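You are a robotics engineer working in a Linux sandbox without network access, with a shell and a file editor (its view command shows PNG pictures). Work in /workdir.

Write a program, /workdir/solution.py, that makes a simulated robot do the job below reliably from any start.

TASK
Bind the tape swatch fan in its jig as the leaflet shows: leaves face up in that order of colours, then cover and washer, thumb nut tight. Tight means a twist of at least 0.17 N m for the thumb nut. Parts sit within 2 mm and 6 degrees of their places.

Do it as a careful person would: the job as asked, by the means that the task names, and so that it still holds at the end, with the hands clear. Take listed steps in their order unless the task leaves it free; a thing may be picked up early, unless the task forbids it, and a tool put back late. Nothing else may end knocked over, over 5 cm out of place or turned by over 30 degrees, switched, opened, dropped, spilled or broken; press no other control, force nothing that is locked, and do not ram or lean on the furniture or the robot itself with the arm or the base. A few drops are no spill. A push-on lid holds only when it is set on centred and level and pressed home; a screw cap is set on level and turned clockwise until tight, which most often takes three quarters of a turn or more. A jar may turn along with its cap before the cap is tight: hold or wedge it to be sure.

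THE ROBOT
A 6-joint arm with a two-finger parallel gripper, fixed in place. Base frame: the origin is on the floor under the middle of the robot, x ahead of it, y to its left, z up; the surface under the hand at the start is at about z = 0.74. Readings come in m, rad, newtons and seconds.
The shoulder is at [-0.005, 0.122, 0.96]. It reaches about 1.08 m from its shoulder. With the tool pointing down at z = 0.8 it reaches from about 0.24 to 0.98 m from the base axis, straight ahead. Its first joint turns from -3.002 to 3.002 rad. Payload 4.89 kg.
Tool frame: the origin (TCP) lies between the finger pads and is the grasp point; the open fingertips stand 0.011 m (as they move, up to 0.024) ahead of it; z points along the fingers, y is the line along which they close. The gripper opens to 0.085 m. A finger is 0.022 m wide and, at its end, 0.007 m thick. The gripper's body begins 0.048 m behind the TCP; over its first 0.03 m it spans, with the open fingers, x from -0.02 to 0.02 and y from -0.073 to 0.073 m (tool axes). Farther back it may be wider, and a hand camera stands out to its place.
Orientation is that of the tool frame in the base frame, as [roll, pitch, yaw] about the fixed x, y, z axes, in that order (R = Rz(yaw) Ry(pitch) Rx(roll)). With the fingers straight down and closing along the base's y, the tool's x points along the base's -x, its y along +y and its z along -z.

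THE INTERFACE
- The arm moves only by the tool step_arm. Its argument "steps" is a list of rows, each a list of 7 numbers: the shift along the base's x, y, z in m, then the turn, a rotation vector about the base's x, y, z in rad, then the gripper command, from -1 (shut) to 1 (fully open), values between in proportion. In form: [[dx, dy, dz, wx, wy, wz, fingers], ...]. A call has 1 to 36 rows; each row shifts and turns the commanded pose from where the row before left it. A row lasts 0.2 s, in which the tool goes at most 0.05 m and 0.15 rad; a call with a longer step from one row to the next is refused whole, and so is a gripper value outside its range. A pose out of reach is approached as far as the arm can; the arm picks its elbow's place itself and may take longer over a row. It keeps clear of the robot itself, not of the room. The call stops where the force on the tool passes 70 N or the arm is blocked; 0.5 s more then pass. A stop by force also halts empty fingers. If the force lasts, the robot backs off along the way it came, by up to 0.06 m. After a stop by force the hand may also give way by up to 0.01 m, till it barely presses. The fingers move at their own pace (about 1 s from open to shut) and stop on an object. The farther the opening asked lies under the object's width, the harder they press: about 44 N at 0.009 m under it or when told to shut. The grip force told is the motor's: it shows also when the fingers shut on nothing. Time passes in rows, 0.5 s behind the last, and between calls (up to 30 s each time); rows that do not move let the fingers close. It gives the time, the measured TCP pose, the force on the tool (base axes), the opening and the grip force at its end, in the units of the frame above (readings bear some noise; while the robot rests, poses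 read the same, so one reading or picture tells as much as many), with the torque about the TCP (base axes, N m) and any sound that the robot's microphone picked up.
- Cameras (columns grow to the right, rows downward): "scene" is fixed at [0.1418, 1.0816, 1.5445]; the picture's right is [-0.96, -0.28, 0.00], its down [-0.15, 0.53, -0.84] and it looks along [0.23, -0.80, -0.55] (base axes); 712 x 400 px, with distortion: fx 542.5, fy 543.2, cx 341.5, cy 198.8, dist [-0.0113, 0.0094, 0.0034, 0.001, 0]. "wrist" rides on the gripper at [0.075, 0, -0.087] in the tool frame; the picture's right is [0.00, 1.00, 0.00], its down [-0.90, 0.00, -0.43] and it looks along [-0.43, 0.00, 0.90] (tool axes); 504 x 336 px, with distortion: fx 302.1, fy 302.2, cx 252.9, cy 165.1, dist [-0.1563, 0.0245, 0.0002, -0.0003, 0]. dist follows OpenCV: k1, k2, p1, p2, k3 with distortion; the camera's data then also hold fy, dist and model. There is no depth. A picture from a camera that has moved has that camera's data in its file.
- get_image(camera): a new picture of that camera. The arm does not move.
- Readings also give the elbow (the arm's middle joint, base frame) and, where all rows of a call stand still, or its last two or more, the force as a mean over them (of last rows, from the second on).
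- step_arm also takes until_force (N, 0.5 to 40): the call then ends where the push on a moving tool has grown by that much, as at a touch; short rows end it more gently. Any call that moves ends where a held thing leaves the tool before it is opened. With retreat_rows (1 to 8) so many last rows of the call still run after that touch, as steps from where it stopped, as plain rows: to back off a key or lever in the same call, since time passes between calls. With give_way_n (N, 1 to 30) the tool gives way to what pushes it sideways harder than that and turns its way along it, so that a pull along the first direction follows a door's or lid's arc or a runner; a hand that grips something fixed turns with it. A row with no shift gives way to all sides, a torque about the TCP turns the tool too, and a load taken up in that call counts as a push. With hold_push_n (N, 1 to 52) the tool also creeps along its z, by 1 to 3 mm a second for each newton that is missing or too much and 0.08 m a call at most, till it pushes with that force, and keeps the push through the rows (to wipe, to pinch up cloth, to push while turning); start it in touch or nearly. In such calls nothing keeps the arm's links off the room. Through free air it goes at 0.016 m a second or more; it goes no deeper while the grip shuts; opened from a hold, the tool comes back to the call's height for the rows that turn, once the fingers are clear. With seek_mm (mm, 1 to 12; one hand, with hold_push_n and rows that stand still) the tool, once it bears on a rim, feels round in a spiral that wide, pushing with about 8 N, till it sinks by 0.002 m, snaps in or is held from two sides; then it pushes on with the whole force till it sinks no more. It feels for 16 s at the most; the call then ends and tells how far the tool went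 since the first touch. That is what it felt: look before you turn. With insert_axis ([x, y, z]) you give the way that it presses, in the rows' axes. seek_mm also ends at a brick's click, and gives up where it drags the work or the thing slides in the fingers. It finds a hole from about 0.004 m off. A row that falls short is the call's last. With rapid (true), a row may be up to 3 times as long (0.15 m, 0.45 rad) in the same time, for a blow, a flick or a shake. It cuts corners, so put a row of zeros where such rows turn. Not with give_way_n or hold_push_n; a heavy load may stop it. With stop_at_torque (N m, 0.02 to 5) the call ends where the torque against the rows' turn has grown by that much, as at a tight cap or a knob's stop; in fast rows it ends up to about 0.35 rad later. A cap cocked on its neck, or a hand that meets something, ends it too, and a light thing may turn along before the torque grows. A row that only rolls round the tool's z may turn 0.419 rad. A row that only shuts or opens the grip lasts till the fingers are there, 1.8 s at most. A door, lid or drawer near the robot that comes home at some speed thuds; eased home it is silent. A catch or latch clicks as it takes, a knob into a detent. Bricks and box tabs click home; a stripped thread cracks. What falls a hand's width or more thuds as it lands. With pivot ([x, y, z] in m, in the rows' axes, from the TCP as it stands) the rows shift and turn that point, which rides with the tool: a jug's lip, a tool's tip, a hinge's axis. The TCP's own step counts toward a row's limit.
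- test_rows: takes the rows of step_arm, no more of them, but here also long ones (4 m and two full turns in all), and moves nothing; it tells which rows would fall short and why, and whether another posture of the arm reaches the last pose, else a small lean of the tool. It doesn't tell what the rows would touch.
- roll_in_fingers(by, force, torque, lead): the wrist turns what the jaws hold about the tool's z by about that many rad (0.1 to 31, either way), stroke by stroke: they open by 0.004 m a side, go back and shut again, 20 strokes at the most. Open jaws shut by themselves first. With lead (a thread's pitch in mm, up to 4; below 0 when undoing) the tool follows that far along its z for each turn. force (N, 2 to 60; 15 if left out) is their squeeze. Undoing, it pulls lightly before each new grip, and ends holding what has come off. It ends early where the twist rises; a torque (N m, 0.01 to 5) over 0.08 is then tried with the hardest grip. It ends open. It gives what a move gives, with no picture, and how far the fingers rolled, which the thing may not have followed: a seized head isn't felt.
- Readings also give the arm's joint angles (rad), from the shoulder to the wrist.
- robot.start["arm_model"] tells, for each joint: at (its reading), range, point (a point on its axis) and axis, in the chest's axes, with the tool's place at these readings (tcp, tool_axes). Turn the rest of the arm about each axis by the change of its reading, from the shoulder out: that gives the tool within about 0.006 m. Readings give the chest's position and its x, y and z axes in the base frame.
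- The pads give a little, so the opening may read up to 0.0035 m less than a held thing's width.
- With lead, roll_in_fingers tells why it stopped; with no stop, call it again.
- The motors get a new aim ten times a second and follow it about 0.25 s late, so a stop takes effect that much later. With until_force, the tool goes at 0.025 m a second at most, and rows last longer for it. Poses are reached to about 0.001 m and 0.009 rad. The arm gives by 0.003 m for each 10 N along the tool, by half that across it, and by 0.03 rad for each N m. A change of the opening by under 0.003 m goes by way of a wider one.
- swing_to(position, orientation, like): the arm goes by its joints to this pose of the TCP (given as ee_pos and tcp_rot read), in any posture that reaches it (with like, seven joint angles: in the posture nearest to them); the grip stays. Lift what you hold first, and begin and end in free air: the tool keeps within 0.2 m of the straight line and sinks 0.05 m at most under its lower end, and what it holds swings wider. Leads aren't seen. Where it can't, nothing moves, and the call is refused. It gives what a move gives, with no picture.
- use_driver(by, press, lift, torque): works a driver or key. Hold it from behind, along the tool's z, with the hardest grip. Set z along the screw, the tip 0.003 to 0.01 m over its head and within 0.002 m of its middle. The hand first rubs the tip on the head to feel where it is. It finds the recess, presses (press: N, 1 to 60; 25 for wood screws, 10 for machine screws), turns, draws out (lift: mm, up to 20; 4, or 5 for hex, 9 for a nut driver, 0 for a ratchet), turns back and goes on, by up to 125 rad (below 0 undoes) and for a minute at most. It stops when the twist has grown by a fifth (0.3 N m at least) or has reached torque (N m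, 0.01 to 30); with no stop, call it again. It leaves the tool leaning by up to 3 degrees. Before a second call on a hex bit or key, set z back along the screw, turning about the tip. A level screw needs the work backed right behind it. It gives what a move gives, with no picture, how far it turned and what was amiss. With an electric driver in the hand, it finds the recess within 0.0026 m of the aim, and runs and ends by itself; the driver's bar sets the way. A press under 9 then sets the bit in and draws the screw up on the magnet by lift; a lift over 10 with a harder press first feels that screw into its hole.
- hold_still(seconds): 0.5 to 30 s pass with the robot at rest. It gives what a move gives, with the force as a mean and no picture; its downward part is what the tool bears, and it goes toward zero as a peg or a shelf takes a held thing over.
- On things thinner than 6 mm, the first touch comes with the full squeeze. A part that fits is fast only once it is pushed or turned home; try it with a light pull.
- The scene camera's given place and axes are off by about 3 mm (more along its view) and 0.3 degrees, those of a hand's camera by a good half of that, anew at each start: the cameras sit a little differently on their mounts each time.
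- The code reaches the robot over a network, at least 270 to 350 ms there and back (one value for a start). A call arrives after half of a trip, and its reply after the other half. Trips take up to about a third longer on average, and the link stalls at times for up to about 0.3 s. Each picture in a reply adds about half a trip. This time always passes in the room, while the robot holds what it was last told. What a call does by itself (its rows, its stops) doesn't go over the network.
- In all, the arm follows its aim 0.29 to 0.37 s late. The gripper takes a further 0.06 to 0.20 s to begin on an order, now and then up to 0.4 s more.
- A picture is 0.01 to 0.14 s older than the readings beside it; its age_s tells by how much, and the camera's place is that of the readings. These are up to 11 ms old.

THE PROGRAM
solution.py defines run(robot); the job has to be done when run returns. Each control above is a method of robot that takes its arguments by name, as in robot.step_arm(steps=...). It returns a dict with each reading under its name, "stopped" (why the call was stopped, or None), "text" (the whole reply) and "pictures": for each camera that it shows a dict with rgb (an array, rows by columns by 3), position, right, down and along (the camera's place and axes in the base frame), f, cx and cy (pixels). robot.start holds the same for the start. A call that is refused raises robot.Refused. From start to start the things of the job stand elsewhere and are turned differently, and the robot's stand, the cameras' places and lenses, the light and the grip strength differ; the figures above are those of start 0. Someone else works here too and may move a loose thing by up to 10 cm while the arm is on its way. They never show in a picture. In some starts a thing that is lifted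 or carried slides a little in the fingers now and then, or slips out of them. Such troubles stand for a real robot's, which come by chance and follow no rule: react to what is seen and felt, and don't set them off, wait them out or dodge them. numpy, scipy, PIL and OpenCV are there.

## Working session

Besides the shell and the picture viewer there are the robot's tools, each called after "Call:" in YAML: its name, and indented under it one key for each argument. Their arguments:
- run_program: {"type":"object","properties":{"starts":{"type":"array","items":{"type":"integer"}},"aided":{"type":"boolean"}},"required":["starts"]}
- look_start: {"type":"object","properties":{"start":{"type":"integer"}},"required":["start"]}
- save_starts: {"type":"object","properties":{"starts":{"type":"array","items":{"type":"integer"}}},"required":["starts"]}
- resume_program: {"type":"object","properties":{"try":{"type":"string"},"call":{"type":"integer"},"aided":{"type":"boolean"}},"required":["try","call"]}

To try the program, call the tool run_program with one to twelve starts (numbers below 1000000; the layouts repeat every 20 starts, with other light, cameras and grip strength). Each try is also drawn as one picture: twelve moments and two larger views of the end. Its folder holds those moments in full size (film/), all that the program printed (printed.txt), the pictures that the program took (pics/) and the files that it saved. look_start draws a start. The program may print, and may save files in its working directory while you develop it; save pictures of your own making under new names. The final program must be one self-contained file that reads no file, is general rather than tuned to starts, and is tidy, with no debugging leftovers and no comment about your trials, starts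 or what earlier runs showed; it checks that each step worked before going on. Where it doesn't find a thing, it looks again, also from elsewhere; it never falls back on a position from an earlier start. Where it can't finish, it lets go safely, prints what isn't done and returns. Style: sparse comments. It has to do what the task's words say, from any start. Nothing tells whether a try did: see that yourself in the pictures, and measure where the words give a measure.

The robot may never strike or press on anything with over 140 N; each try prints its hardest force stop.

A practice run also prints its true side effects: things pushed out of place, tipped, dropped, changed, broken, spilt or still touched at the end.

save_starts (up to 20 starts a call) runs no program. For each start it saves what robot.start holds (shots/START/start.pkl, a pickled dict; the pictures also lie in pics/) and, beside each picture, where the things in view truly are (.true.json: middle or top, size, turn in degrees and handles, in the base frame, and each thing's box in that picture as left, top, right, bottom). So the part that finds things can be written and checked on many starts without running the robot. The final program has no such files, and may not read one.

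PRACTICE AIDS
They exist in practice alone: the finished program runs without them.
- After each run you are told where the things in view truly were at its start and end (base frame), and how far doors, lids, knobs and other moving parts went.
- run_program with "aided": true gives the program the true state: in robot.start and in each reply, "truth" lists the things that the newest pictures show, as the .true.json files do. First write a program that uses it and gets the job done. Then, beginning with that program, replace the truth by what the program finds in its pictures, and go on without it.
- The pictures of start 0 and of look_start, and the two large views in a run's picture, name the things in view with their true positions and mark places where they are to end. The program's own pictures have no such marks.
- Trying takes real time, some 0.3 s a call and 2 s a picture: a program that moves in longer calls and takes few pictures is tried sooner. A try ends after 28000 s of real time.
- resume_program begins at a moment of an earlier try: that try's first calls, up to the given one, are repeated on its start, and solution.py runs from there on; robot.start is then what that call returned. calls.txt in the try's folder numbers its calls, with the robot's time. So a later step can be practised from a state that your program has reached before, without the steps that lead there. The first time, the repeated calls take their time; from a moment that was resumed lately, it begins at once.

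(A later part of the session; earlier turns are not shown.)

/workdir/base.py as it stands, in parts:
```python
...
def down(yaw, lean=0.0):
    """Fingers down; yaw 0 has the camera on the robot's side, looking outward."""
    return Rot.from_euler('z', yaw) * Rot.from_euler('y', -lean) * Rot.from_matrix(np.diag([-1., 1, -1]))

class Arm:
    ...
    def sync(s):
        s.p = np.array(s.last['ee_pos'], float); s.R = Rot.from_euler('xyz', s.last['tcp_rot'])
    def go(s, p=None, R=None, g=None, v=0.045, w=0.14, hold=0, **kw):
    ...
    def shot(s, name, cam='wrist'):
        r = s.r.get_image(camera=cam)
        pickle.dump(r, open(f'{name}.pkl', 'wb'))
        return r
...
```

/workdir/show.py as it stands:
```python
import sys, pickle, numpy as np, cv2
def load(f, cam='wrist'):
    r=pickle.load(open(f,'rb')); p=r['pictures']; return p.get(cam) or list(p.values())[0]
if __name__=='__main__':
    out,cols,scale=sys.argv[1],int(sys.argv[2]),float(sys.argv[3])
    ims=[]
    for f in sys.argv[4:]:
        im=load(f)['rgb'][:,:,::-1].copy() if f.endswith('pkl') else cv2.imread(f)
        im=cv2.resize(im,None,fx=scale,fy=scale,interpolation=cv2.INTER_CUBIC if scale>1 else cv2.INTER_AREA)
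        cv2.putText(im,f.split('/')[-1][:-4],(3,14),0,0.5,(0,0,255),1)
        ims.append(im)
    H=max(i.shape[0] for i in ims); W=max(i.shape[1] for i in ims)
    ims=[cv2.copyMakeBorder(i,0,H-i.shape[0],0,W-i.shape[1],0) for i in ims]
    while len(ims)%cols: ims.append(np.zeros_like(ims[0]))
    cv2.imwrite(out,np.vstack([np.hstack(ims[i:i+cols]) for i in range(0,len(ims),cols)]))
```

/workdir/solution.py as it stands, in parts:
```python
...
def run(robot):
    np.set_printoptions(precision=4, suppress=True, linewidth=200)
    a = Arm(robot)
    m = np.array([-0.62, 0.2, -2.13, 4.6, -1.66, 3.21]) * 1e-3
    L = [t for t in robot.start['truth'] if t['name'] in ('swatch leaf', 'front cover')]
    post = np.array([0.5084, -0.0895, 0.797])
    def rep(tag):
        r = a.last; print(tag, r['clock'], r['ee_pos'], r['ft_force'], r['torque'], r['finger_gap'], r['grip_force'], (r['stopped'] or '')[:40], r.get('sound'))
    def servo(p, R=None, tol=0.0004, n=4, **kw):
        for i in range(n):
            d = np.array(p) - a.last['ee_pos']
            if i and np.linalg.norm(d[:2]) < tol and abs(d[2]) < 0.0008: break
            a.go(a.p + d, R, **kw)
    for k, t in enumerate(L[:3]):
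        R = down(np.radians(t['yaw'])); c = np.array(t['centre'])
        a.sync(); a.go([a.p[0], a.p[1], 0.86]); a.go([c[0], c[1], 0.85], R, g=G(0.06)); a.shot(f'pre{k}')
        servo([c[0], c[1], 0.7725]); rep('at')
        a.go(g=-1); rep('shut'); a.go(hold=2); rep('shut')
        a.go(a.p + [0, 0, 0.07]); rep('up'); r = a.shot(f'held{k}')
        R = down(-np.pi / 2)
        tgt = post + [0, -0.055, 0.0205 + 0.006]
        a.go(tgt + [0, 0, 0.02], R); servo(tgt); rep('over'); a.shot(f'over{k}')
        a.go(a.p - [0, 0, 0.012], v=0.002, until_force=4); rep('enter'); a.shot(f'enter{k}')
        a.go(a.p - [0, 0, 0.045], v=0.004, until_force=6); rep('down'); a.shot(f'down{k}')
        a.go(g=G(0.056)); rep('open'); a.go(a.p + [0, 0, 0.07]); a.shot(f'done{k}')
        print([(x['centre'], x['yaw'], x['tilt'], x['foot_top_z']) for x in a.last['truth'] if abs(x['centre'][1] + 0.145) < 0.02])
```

View /workdir/v/a.png

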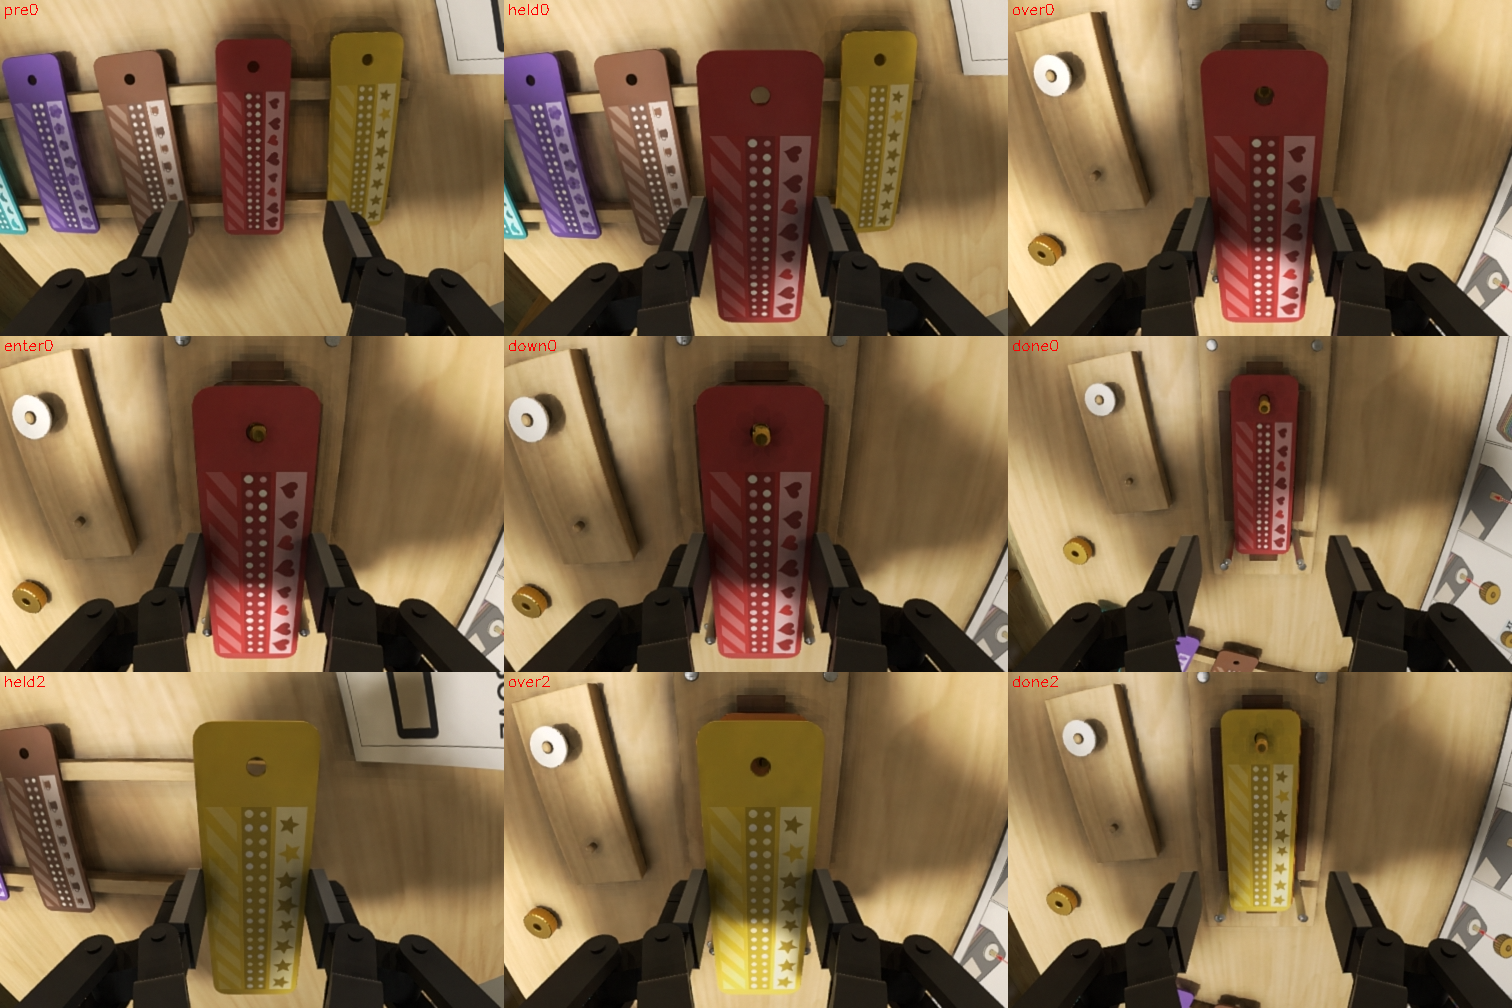

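```bash
cd /workdir; cat base.py geo.py > solution.py; cat >> solution.py <<'E'

def G(w): return w / 0.085 * 2 - 1
def run(robot):
    np.set_printoptions(precision=4, suppress=True, linewidth=200)
    a = Arm(robot)
    L = [t for t in robot.start['truth'] if t['name'] in ('swatch leaf', 'front cover')]
    T = {t['name']: t for t in robot.start['truth']}
    post = np.array([0.5081, -0.0895, 0.797])
    def rep(tag):
        r = a.last; print(tag, r['clock'], r['ee_pos'], r['ft_force'], r['torque'], r['finger_gap'], r['grip_force'], (r['stopped'] or '')[:18], r.get('sound', ''))
    def servo(p, R=None, tol=0.0004, n=4, **kw):
        for i in range(n):
            d = np.array(p) - a.last['ee_pos']
            if i and np.linalg.norm(d[:2]) < tol and abs(d[2]) < 0.0008: break
            a.go(a.p + d, R, **kw)
    for k, t in enumerate(L):
        R = down(np.radians(t['yaw'])); c = np.array(t['centre'])
        a.sync(); a.go([a.p[0], a.p[1], 0.86]); a.go([c[0], c[1], 0.85], R, g=G(0.06)); a.shot(f'pre{k}')
        servo([c[0], c[1], 0.7725], tol=0.001)
        a.go(g=-1)
        a.go(a.p + [0, 0, 0.07]); r = a.shot(f'held{k}')
        R = down(-np.pi / 2)
        tgt = post + [0, -0.055, 0.0205 + 0.004]
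        a.go(tgt + [0, 0, 0.02], R); servo(tgt); a.shot(f'over{k}')
        zend = 0.755 + 0.003 * k + 0.0205
        for i in range(3):
            a.go([a.p[0], a.p[1], zend - 0.003], v=0.004, until_force=6, **({'give_way_n': 2} if k % 2 else {})); rep(f'down{k} {zend:.4f}')
            if a.last['ee_pos'][2] < zend + 0.003: break
        a.go(g=G(0.056)); a.go(a.p + [0, 0, 0.07]); a.shot(f'done{k}')
    c = np.array(T['nylon washer']['centre']); R = down(-np.pi / 2)
    a.go([c[0], c[1], 0.85], R, g=G(0.04)); a.go([c[0], c[1], 0.815]); a.shot('wpre')
    servo([c[0], c[1], 0.7845]); a.shot('wat'); a.go(g=-1); rep('wshut'); a.go(a.p + [0, 0, 0.06]); a.shot('wheld')
    tgt = post + [0, 0, 0.0225 + 0.004]
    a.go(tgt + [0, 0, 0.02], R); servo(tgt); a.shot('wover')
    a.go(a.p - [0, 0, 0.02], v=0.002, until_force=5); rep('wdown'); a.shot('wdown')
    a.go(g=G(0.04)); a.go(a.p + [0, 0, 0.03]); a.shot('wdone')
    c = np.array(T['thumb nut']['centre'])
    a.go([c[0], c[1], 0.85], R, g=G(0.045)); a.go([c[0], c[1], 0.80]); a.shot('npre')
    servo([c[0], c[1], 0.767]); a.go(g=-1); rep('nshut'); a.go(a.p + [0, 0, 0.08]); a.shot('nheld')
    tgt = post + [0, 0, 0.027 + 0.004]
    a.go(tgt + [0, 0, 0.02], R); servo(tgt); a.shot('nover')
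    a.go(a.p - [0, 0, 0.012], v=0.001, until_force=4); rep('ndown'); a.shot('ndown')
    print([(x['name'][-4:], x['centre'], x['yaw'], x['tilt']) for x in a.last['truth'] if abs(x['centre'][0] - 0.508) < 0.01])
    for i in range(4):
        a.last = robot.roll_in_fingers(by=31, force=15, torque=0.25, lead=0.8); print(a.last['text']); a.shot(f'roll{i}')
        print([(x['centre'], x['yaw'], x['tilt']) for x in a.last['truth'] if x['name'] == 'thumb nut'])
        break
E
```

```text
(no output)
```

Call:
run_program:
  starts: [2]
  aided: true

```text
start 2: the program ran to its end; ended at 350 s after 221 calls; force stops 0; side effects: none; picture: runs/007_start2/film.png
truly, at the start (base frame, m): swatch leaf middle [0.53, -0.44, 0.753], turned -114.0 degrees; swatch leaf middle [0.422, 0.109, 0.753], turned -71.0 degrees; swatch leaf middle [0.599, -0.464, 0.753], turned -110.0 degrees; swatch leaf middle [0.49, 0.135, 0.753], turned -73.0 degrees; swatch leaf middle [0.326, -0.359, 0.753], turned -112.0 degrees; swatch leaf middle [0.558, 0.162, 0.753], turned -69.0 degrees; swatch leaf middle [0.395, -0.383, 0.753], turned -114.0 degrees; swatch leaf middle [0.351, 0.091, 0.753], turned -71.0 degrees; swatch leaf middle [0.461, -0.416, 0.753], turned -110.0 degrees; front cover middle [0.629, 0.18, 0.754], turned -71.0 degrees; nylon washer middle [0.397, -0.087, 0.763], turned 96.0 degrees; thumb nut middle [0.334, -0.223, 0.746], turned 120.0 degrees; back board middle [0.508, -0.145, 0.772], turned -90.0 degrees; drying rest middle [0.491, 0.13, 0.746], turned -71.0 degrees; peg block middle [0.4, -0.119, 0.753], turned -84.0 degrees; leaflet middle [0.773, -0.238, 0.873], turned -91.0 degrees
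truly, at the end (base frame, m): swatch leaf middle [0.507, -0.144, 0.756], turned -90.0 degrees; swatch leaf middle [0.472, 0.007, 0.752], turned -82.0 degrees; swatch leaf middle [0.507, -0.144, 0.759], turned -90.0 degrees; swatch leaf middle [0.508, -0.144, 0.762], turned -90.0 degrees; swatch leaf middle [0.508, -0.144, 0.765], turned -90.0 degrees; swatch leaf middle [0.508, -0.145, 0.768], turned -90.0 degrees; swatch leaf middle [0.51, -0.173, 0.771], turned -93.0 degrees; swatch leaf middle [0.566, -0.152, 0.747], turned -90.0 degrees; swatch leaf middle [0.508, -0.144, 0.774], turned -90.0 degrees; front cover middle [0.508, -0.144, 0.777], turned -90.0 degrees; nylon washer middle [0.501, -0.054, 0.752], turned 54.0 degrees; thumb nut middle [0.508, -0.09, 0.797], turned -157.0 degrees; back board middle [0.508, -0.144, 0.772], turned -90.0 degrees; peg block middle [0.4, -0.119, 0.753], turned -84.0 degrees; drying rest middle [0.491, 0.13, 0.746], turned -71.0 degrees; leaflet middle [0.773, -0.238, 0.873], turned -91.0 degrees
 row 2:  
down3 0.7845 97.4 [0.5083, -0.1443, 0.8059] [-0.3, 0.2, -0.3] [0.04, -0.04, 0.04] 0.045 40.6 stopped in row 6:  
down3 0.7845 98.7 [0.5084, -0.1444, 0.8051] [0.7, -0.2, -0.5] [0.01, 0.0, 0.03] 0.045 40.0 stopped in row 3:  
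down3 0.7845 100.8 [0.5085, -0.1448, 0.7828] [0.1, -0.3, 0.8] [0.03, 0.06, -0.04] 0.045 40.0  
down4 0.7875 122.7 [0.5082, -0.144, 0.8055] [-0.2, -1.1, 0.8] [-0.03, -0.03, 0.02] 0.0446 42.8 stopped in row 6:  
down4 0.7875 124.8 [0.5082, -0.1443, 0.7847] [0.1, -1.2, 0.2] [0.0, -0.07, 0.01] 0.0446 43.4  
down5 0.7905 145.7 [0.5084, -0.1449, 0.8177] [0.2, 1.2, -0.5] [-0.02, 0.01, 0.01] 0.045 42.7 stopped in row 3:  
down5 0.7905 148.2 [0.5085, -0.1451, 0.7877] [-0.6, 0.2, 0.8] [-0.04, -0.02, 0.01] 0.045 42.7  
down6 0.7935 173.5 [0.5096, -0.1439, 0.7961] [-0.5, 0.4, 0.9] [0.02, 0.01, 0.02] 0.0 33.9 stopped in row 8:  
down7 0.7965 197.5 [0.5083, -0.1433, 0.7964] [-0.1, -1.0, 0.9] [-0.01, -0.03, -0.01] 0.0 34.3 stopped in row 8:  
down8 0.7995 223.5 [0.5082, -0.1447, 0.7965] [0.0, -0.9, 0.2] [0.02, -0.03, -0.01] 0.0449 42.9  
down9 0.8025 245.8 [0.5081, -0.1447, 0.7992] [0.6, -1.2, 0.2] [-0.01, 0.03, 0.03] 0.0447 42.4  
wshut 255.2 [0.3967, -0.0871, 0.7852] [0.0, 0.3, 0.7] [0.0, 0.01, 0.01] 0.0215 44.0  
wdown 262.7 [0.5078, -0.0894, 0.8201] [0.4, 0.7, 0.6] [0.04, -0.02, 0.01] 0.0215 43.7 stopped in row 4:  
nshut 273.6 [0.3348, -0.2234, 0.7671] [-0.1, 0.1, 0.3] [-0.04, -0.03, -0.04] 0.0249 43.8  
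ndown 284.1 [0.5075, -0.0897, 0.824] [0.4, -0.5, 0.3] [0.01, -0.03, -0.01] 0.0249 43.8 stopped in row 7:  
[('leaf', [0.508, -0.145, 0.756], -90.0, 0), ('leaf', [0.508, -0.145, 0.759], -90.0, 0), ('leaf', [0.509, -0.145, 0.762], -90.0, 0), ('leaf', [0.508, -0.145, 0.765], -90.0, 0), ('leaf', [0.508, -0.146, 0.768], -90.0, 0), ('leaf', [0.51, -0.176, 0.771], -93.0, 0), ('leaf', [0.508, -0.145, 0.774], -90.0, 0), ('over', [0.508, -0.145, 0.777], -90.0, 0), ('sher', [0.501, -0.054, 0.752], 54.0, 2), (' nut', [0.507, -0.089, 0.803], 120.0, 0), ('oard', [0.508, -0.145, 0.772], -90.0, 0)]
clock: 348.9
ee_pos: [0.5074, -0.0904, 0.8217]
tcp_rot: [3.135, 0.002, 0.0]
ft_force: [0.4, -0.7, 1.1]
mean force: [-0.02, -0.11, -0.07]
torque: [0.02, 0.0, -0.01]
finger_gap: 0.0375
grip_force: 0.1
joint angles: [-0.494, 0.23, 0.0, 2.255, 2.487, 1.578, 2.648]
elbow: [0.1503, -0.04, 1.3741]
chest position: [-0.0, -0.0, 0.96]
chest axes: [[1.0, 0.0, 0.0], [0.0, 1.0, 0.0], [0.0, 0.0, 1.0]]
fingers rolled: 17.279
strokes: 7
[([0.508, -0.09, 0.797], -157.0, 0)]
```

```bash
cd /workdir; R=$(ls -d runs/007*); head -18 $R/printed.txt; tail -5 $R/calls.txt; python3 show.py v/a.png 3 1 $R/{done9,wat,wheld,wover,wdone,nheld,nover,ndown,roll0}.pkl
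```

```text
down0 0.7755 23.3 [0.5086, -0.144, 0.7766] [0.8, -0.9, -0.3] [0.01, -0.01, 0.0] 0.0451 41.9 stopped in row 13: 
down1 0.7785 49.0 [0.5073, -0.1444, 0.7819] [-0.1, 0.1, 1.2] [0.01, 0.02, 0.0] 0.0 33.9 stopped in row 12: 
down1 0.7785 50.2 [0.5073, -0.1444, 0.7818] [0.6, 0.1, 0.6] [0.01, -0.01, 0.01] 0.0 33.9 stopped in row 2:  
down1 0.7785 51.4 [0.5073, -0.1444, 0.7818] [1.1, -0.7, 0.8] [0.03, 0.01, -0.04] 0.0 33.8 stopped in row 2:  
down2 0.7815 73.2 [0.5073, -0.1436, 0.8174] [-0.8, 0.5, 0.6] [0.09, -0.01, 0.03] 0.0449 42.9 stopped in row 3:  
down2 0.7815 74.5 [0.5076, -0.1436, 0.817] [-0.4, 0.5, 0.9] [0.03, 0.01, -0.02] 0.0449 43.5 stopped in row 2:  
down2 0.7815 75.7 [0.5077, -0.1435, 0.8166] [0.4, 0.0, 0.5] [0.06, 0.0, 0.01] 0.0449 43.0 stopped in row 2:  
down3 0.7845 97.4 [0.5083, -0.1443, 0.8059] [-0.3, 0.2, -0.3] [0.04, -0.04, 0.04] 0.045 40.6 stopped in row 6:  
down3 0.7845 98.7 [0.5084, -0.1444, 0.8051] [0.7, -0.2, -0.5] [0.01, 0.0, 0.03] 0.045 40.0 stopped in row 3:  
down3 0.7845 100.8 [0.5085, -0.1448, 0.7828] [0.1, -0.3, 0.8] [0.03, 0.06, -0.04] 0.045 40.0  
down4 0.7875 122.7 [0.5082, -0.144, 0.8055] [-0.2, -1.1, 0.8] [-0.03, -0.03, 0.02] 0.0446 42.8 stopped in row 6:  
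down4 0.7875 124.8 [0.5082, -0.1443, 0.7847] [0.1, -1.2, 0.2] [0.0, -0.07, 0.01] 0.0446 43.4  
down5 0.7905 145.7 [0.5084, -0.1449, 0.8177] [0.2, 1.2, -0.5] [-0.02, 0.01, 0.01] 0.045 42.7 stopped in row 3:  
down5 0.7905 148.2 [0.5085, -0.1451, 0.7877] [-0.6, 0.2, 0.8] [-0.04, -0.02, 0.01] 0.045 42.7  
down6 0.7935 173.5 [0.5096, -0.1439, 0.7961] [-0.5, 0.4, 0.9] [0.02, 0.01, 0.02] 0.0 33.9 stopped in row 8:  
down7 0.7965 197.5 [0.5083, -0.1433, 0.7964] [-0.1, -1.0, 0.9] [-0.01, -0.03, -0.01] 0.0 34.3 stopped in row 8:  
down8 0.7995 223.5 [0.5082, -0.1447, 0.7965] [0.0, -0.9, 0.2] [0.02, -0.03, -0.01] 0.0449 42.9  
down9 0.8025 245.8 [0.5081, -0.1447, 0.7992] [0.6, -1.2, 0.2] [-0.01, 0.03, 0.03] 0.0447 42.4  
217 281.8 s get_image
218 284.1 s step_arm
219 284.4 s get_image
220 348.9 s roll_in_fingers
221 349.2 s get_image
```

View /workdir/v/a.png

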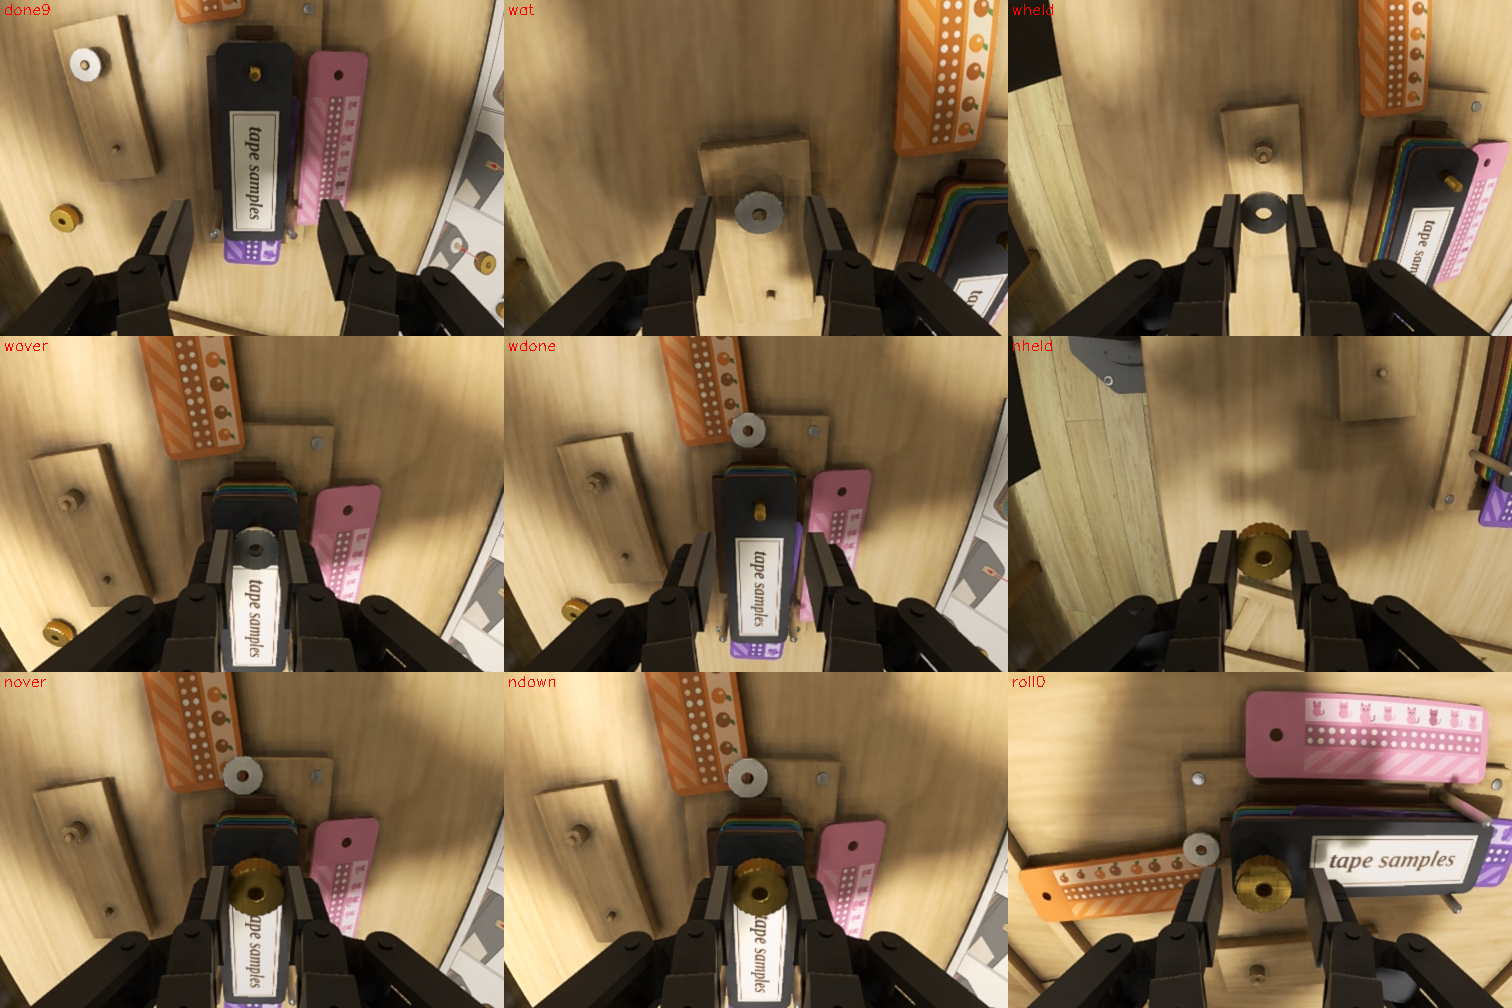

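```bash
cd /workdir; R=$(ls -d runs/007*); python3 show.py v/a.png 4 0.75 $R/{held1,over1,held6,over6,held7,over7,over2,done2,over3,over5,over8,over9}.pkl; python3 - <<'E'
import pickle,glob
R=glob.glob('/workdir/runs/007*')[0]
for k in range(10):
    for n in ('held','over'):
        r=pickle.load(open(f'{R}/{n}{k}.pkl','rb'))
        t=r['truth'][k] if 'truth' in r else None
        print(n,k,r.get('clock'),r.get('ee_pos'),r.get('finger_gap'),t and (t['centre'],t['yaw'],t['tilt']))
print(r.keys())
E
sed -n 18,36p $R/calls.txt
```

```text
held 0 None None None ([0.53, -0.441, 0.823], -114.0, 0)
over 0 None None None ([0.509, -0.146, 0.802], -90.0, 0)
held 1 None None None ([0.423, 0.108, 0.825], -71.0, 0)
over 1 None None None ([0.472, 0.007, 0.752], -82.0, 2)
held 2 None None None ([0.599, -0.465, 0.824], -110.0, 0)
over 2 None None None ([0.508, -0.144, 0.802], -90.0, 0)
held 3 None None None ([0.49, 0.135, 0.825], -70.0, 0)
over 3 None None None ([0.508, -0.145, 0.803], -89.0, 0)
held 4 None None None ([0.327, -0.359, 0.823], -112.0, 0)
over 4 None None None ([0.509, -0.144, 0.802], -90.0, 0)
held 5 None None None ([0.558, 0.16, 0.821], -69.0, 0)
over 5 None None None ([0.508, -0.146, 0.801], -90.0, 0)
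held 6 None None None ([0.394, -0.382, 0.824], -114.0, 0)
over 6 None None None ([0.509, -0.176, 0.771], -94.0, 0)
held 7 None None None ([0.351, 0.092, 0.824], -71.0, 0)
over 7 None None None ([0.566, -0.152, 0.747], -90.0, 13)
held 8 None None None ([0.462, -0.417, 0.822], -110.0, 0)
over 8 None None None ([0.507, -0.146, 0.804], -90.0, 0)
held 9 None None None ([0.63, 0.18, 0.822], -71.0, 0)
over 9 None None None ([0.508, -0.145, 0.801], -90.0, 0)
dict_keys(['stopped', 'text', 'taken', 'truth', 'pictures'])
18 26.2 s get_image
19 27.4 s step_arm
20 29.8 s step_arm
21 30.1 s get_image
22 31.5 s step_arm
23 32.6 s step_arm
24 33.7 s step_arm
25 34.8 s step_arm
26 37.1 s step_arm
27 38.4 s step_arm
28 38.6 s get_image
29 40.5 s step_arm
30 42.2 s step_arm
31 43.3 s step_arm
32 44.3 s step_arm
33 45.4 s step_arm
34 45.7 s get_image
35 49.0 s step_arm
36 50.2 s step_arm
```

View /workdir/v/a.png

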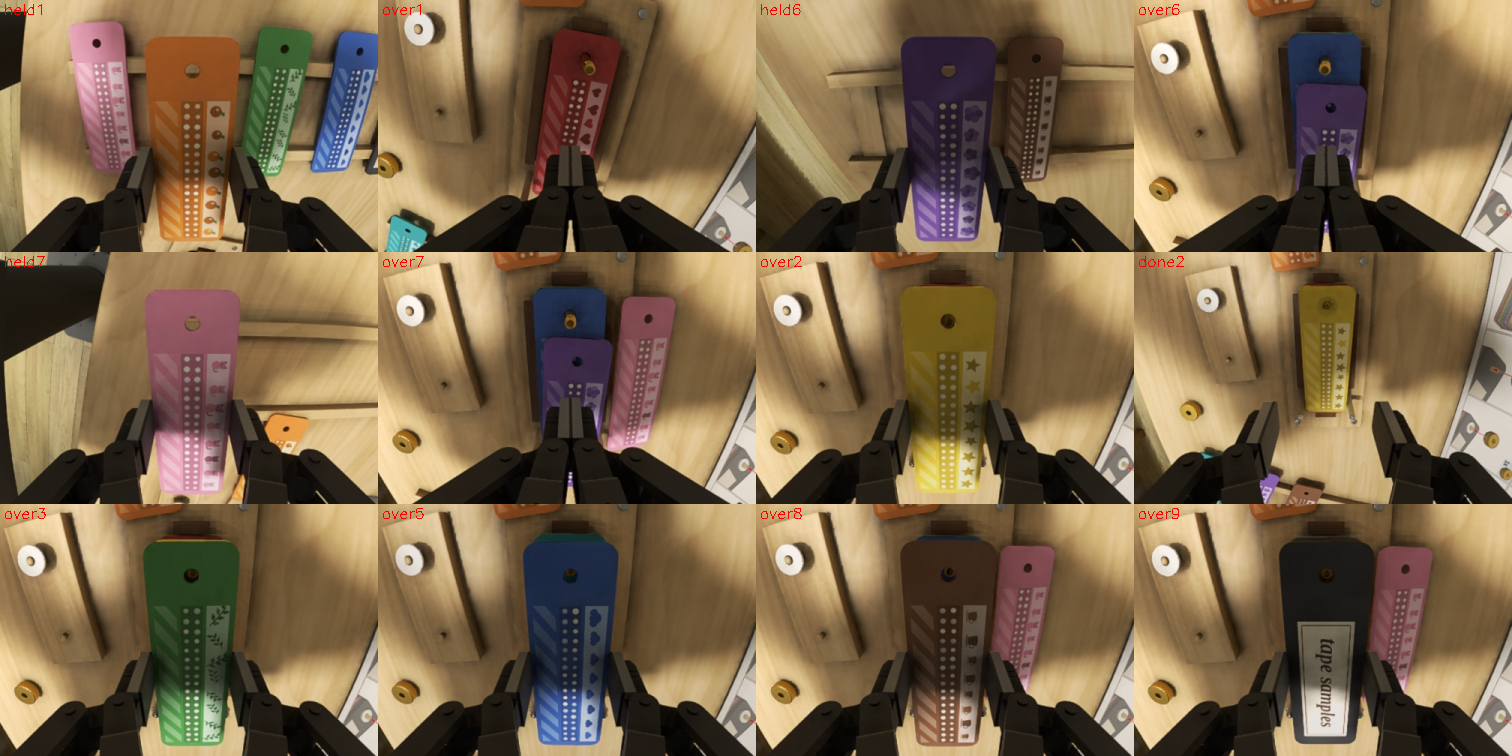

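```bash
cd /workdir; cat > base2.py <<'E'
import numpy as np, cv2, pickle
from scipy.spatial.transform import Rotation as Rot
def down(yaw, lean=0.0):
    return Rot.from_euler('z', yaw) * Rot.from_euler('y', -lean) * Rot.from_matrix(np.diag([-1., 1, -1]))
class Arm:
    def __init__(s, robot):
        s.r = robot; s.last = robot.start; s.g = 1.0
    @property
    def p(s): return np.array(s.last['ee_pos'], float)
    @property
    def R(s): return Rot.from_euler('xyz', s.last['tcp_rot'])
    def go(s, *way, R=None, w=None, v=0.045, hold=0, **kw):
        if w is not None: s.g = w / 0.085 * 2 - 1
        p = s.p; rows = []
        for i, q in enumerate(way or [p]):
            d = np.array(q) - p; p = np.array(q)
            rv = (R * s.R.inv()).as_rotvec() if R is not None and i == min(1, len(way) - 1) else np.zeros(3)
            n = max(1, int(np.ceil(max(np.linalg.norm(d) / v, np.linalg.norm(rv) / 0.14))))
            rows += [[*(d / n), *(rv / n), s.g]] * n
        rows += [[0] * 6 + [s.g]] * hold
        for i in range(0, len(rows), 36):
            s.last = s.r.step_arm(steps=[list(map(float, r)) for r in rows[i:i + 36]], **kw)
            if s.last['stopped']: break
        return s.last
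    def servo(s, p, R=None, tol=0.0004, n=4, **kw):
        for i in range(n):
            d = np.array(p) - s.p
            if np.linalg.norm(d[:2]) < tol and abs(d[2]) < 0.0008: break
            s.go(p, R=R, **kw)
    def shot(s, name, cam='wrist'):
        r = s.r.get_image(camera=cam); r = dict(r); r['arm'] = {k: s.last[k] for k in ('ee_pos', 'tcp_rot', 'finger_gap')}
        pickle.dump(r, open(f'{name}.pkl', 'wb'))
        return r
    def cam_to(s, target, R, dist):
        a = R.apply([-0.43, 0, 0.90]); a /= np.linalg.norm(a)
        return np.array(target) - a * dist - R.apply([0.075, 0, -0.087])
E
cat base2.py > solution.py; cat >> solution.py <<'E'

def run(robot):
    np.set_printoptions(precision=4, suppress=True, linewidth=200)
    a = Arm(robot)
    def rep(tag):
        r = a.last; print(tag, r['clock'], r['ee_pos'], r['ft_force'], r['torque'], r['finger_gap'], (r['stopped'] or '')[:18], r.get('sound', ''))
    R = down(-np.pi / 2, -0.2)
    a.go([a.p[0], a.p[1], 1.08], [0.56, 0.12, 1.08], R=R, hold=1); a.shot('sv0')
    a.go([0.56, -0.12, 1.08], hold=1); r = a.shot('sv1')
    a.go([0.56, -0.36, 1.08], hold=1); a.shot('sv2')
    T = {t['name']: t for t in r['truth']}
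    L = [t for t in r['truth'] if t['name'] in ('swatch leaf', 'front cover')]
    J = np.array(T['back board']['centre']); J[2] = 0.755
    for i, (yaw, lean, dist) in enumerate([(0, 0, 0.2), (0, -25, 0.21), (-90, -10, 0.22), (-170, 0, 0.2), (-90, 20, 0.2)]):
        R = down(np.radians(yaw), np.radians(lean))
        a.go(a.cam_to(J + R.apply([-0.02, 0, 0]) * [1, 1, 0], R, dist) + [0, 0, 0.01], R=R, hold=2); a.shot(f'jig{i}')
    post = J + [0, 0.0555, 0.042]
    n = 0
    for k, t in enumerate(L):
        t = a.shot('tmp')['truth'][k]
        R = down(np.radians(t['yaw'])); c = np.array(t['centre'])
        a.go([a.p[0], a.p[1], 0.85], [c[0], c[1], 0.84], R=R, w=0.06, hold=1); r = a.shot(f'pre{k}')
        if np.linalg.norm(np.array(r['truth'][k]['centre']) - c) > 0.002: print('MOVED', t, r['truth'][k]); continue
        deep = 0.0045
        a.servo([c[0], c[1], 0.774 - deep], tol=0.0015); a.go(w=0)
        a.go(a.p + [0, 0, 0.065]); r = a.shot(f'held{k}'); g1 = a.last['finger_gap']
        R = down(-np.pi / 2)
        tgt = post + [0, -0.055, 0.022 + 0.006]
        a.go([tgt[0], tgt[1], 0.835], R=R); t0 = a.last
        if a.last['finger_gap'] < 0.04:
            a.last = robot.hold_still(seconds=0.5); x = a.shot(f'lost{k}')['truth'][k]
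            print('LOST', k, g1, t0['stopped'], t0.get('sound'), x['centre'], x['yaw'], x['tilt'], 'from', c, 'to', tgt); continue
        a.servo(tgt); r = a.shot(f'over{k}'); x = r['truth'][k]
        print('over', k, np.array(x['centre']) - a.p, x['yaw'], x['tilt'], a.last['finger_gap'])
        zend = 0.755 + 0.003 * n + 0.022
        for i in range(3):
            a.go([a.p[0], a.p[1], zend], v=0.004, until_force=8, give_way_n=1.5)
            if a.p[2] < zend + 0.003: break
            rep(f'   down{k} {zend:.4f}')
        n += 1
        a.go(w=0.056); a.go(a.p + [0, 0, 0.06]); a.shot(f'done{k}')
    for nm in ('nylon washer', 'thumb nut'):
        c = np.array({t['name']: t for t in a.shot('tmp')['truth']}.get(nm, T.get(nm, T['back board']))['centre']); R = down(-np.pi / 2)
        a.go([a.p[0], a.p[1], 0.85], [c[0], c[1], 0.84], R=R, w=0.05, hold=1); a.shot(nm.split()[1])
E
```

```text
(no output)
```

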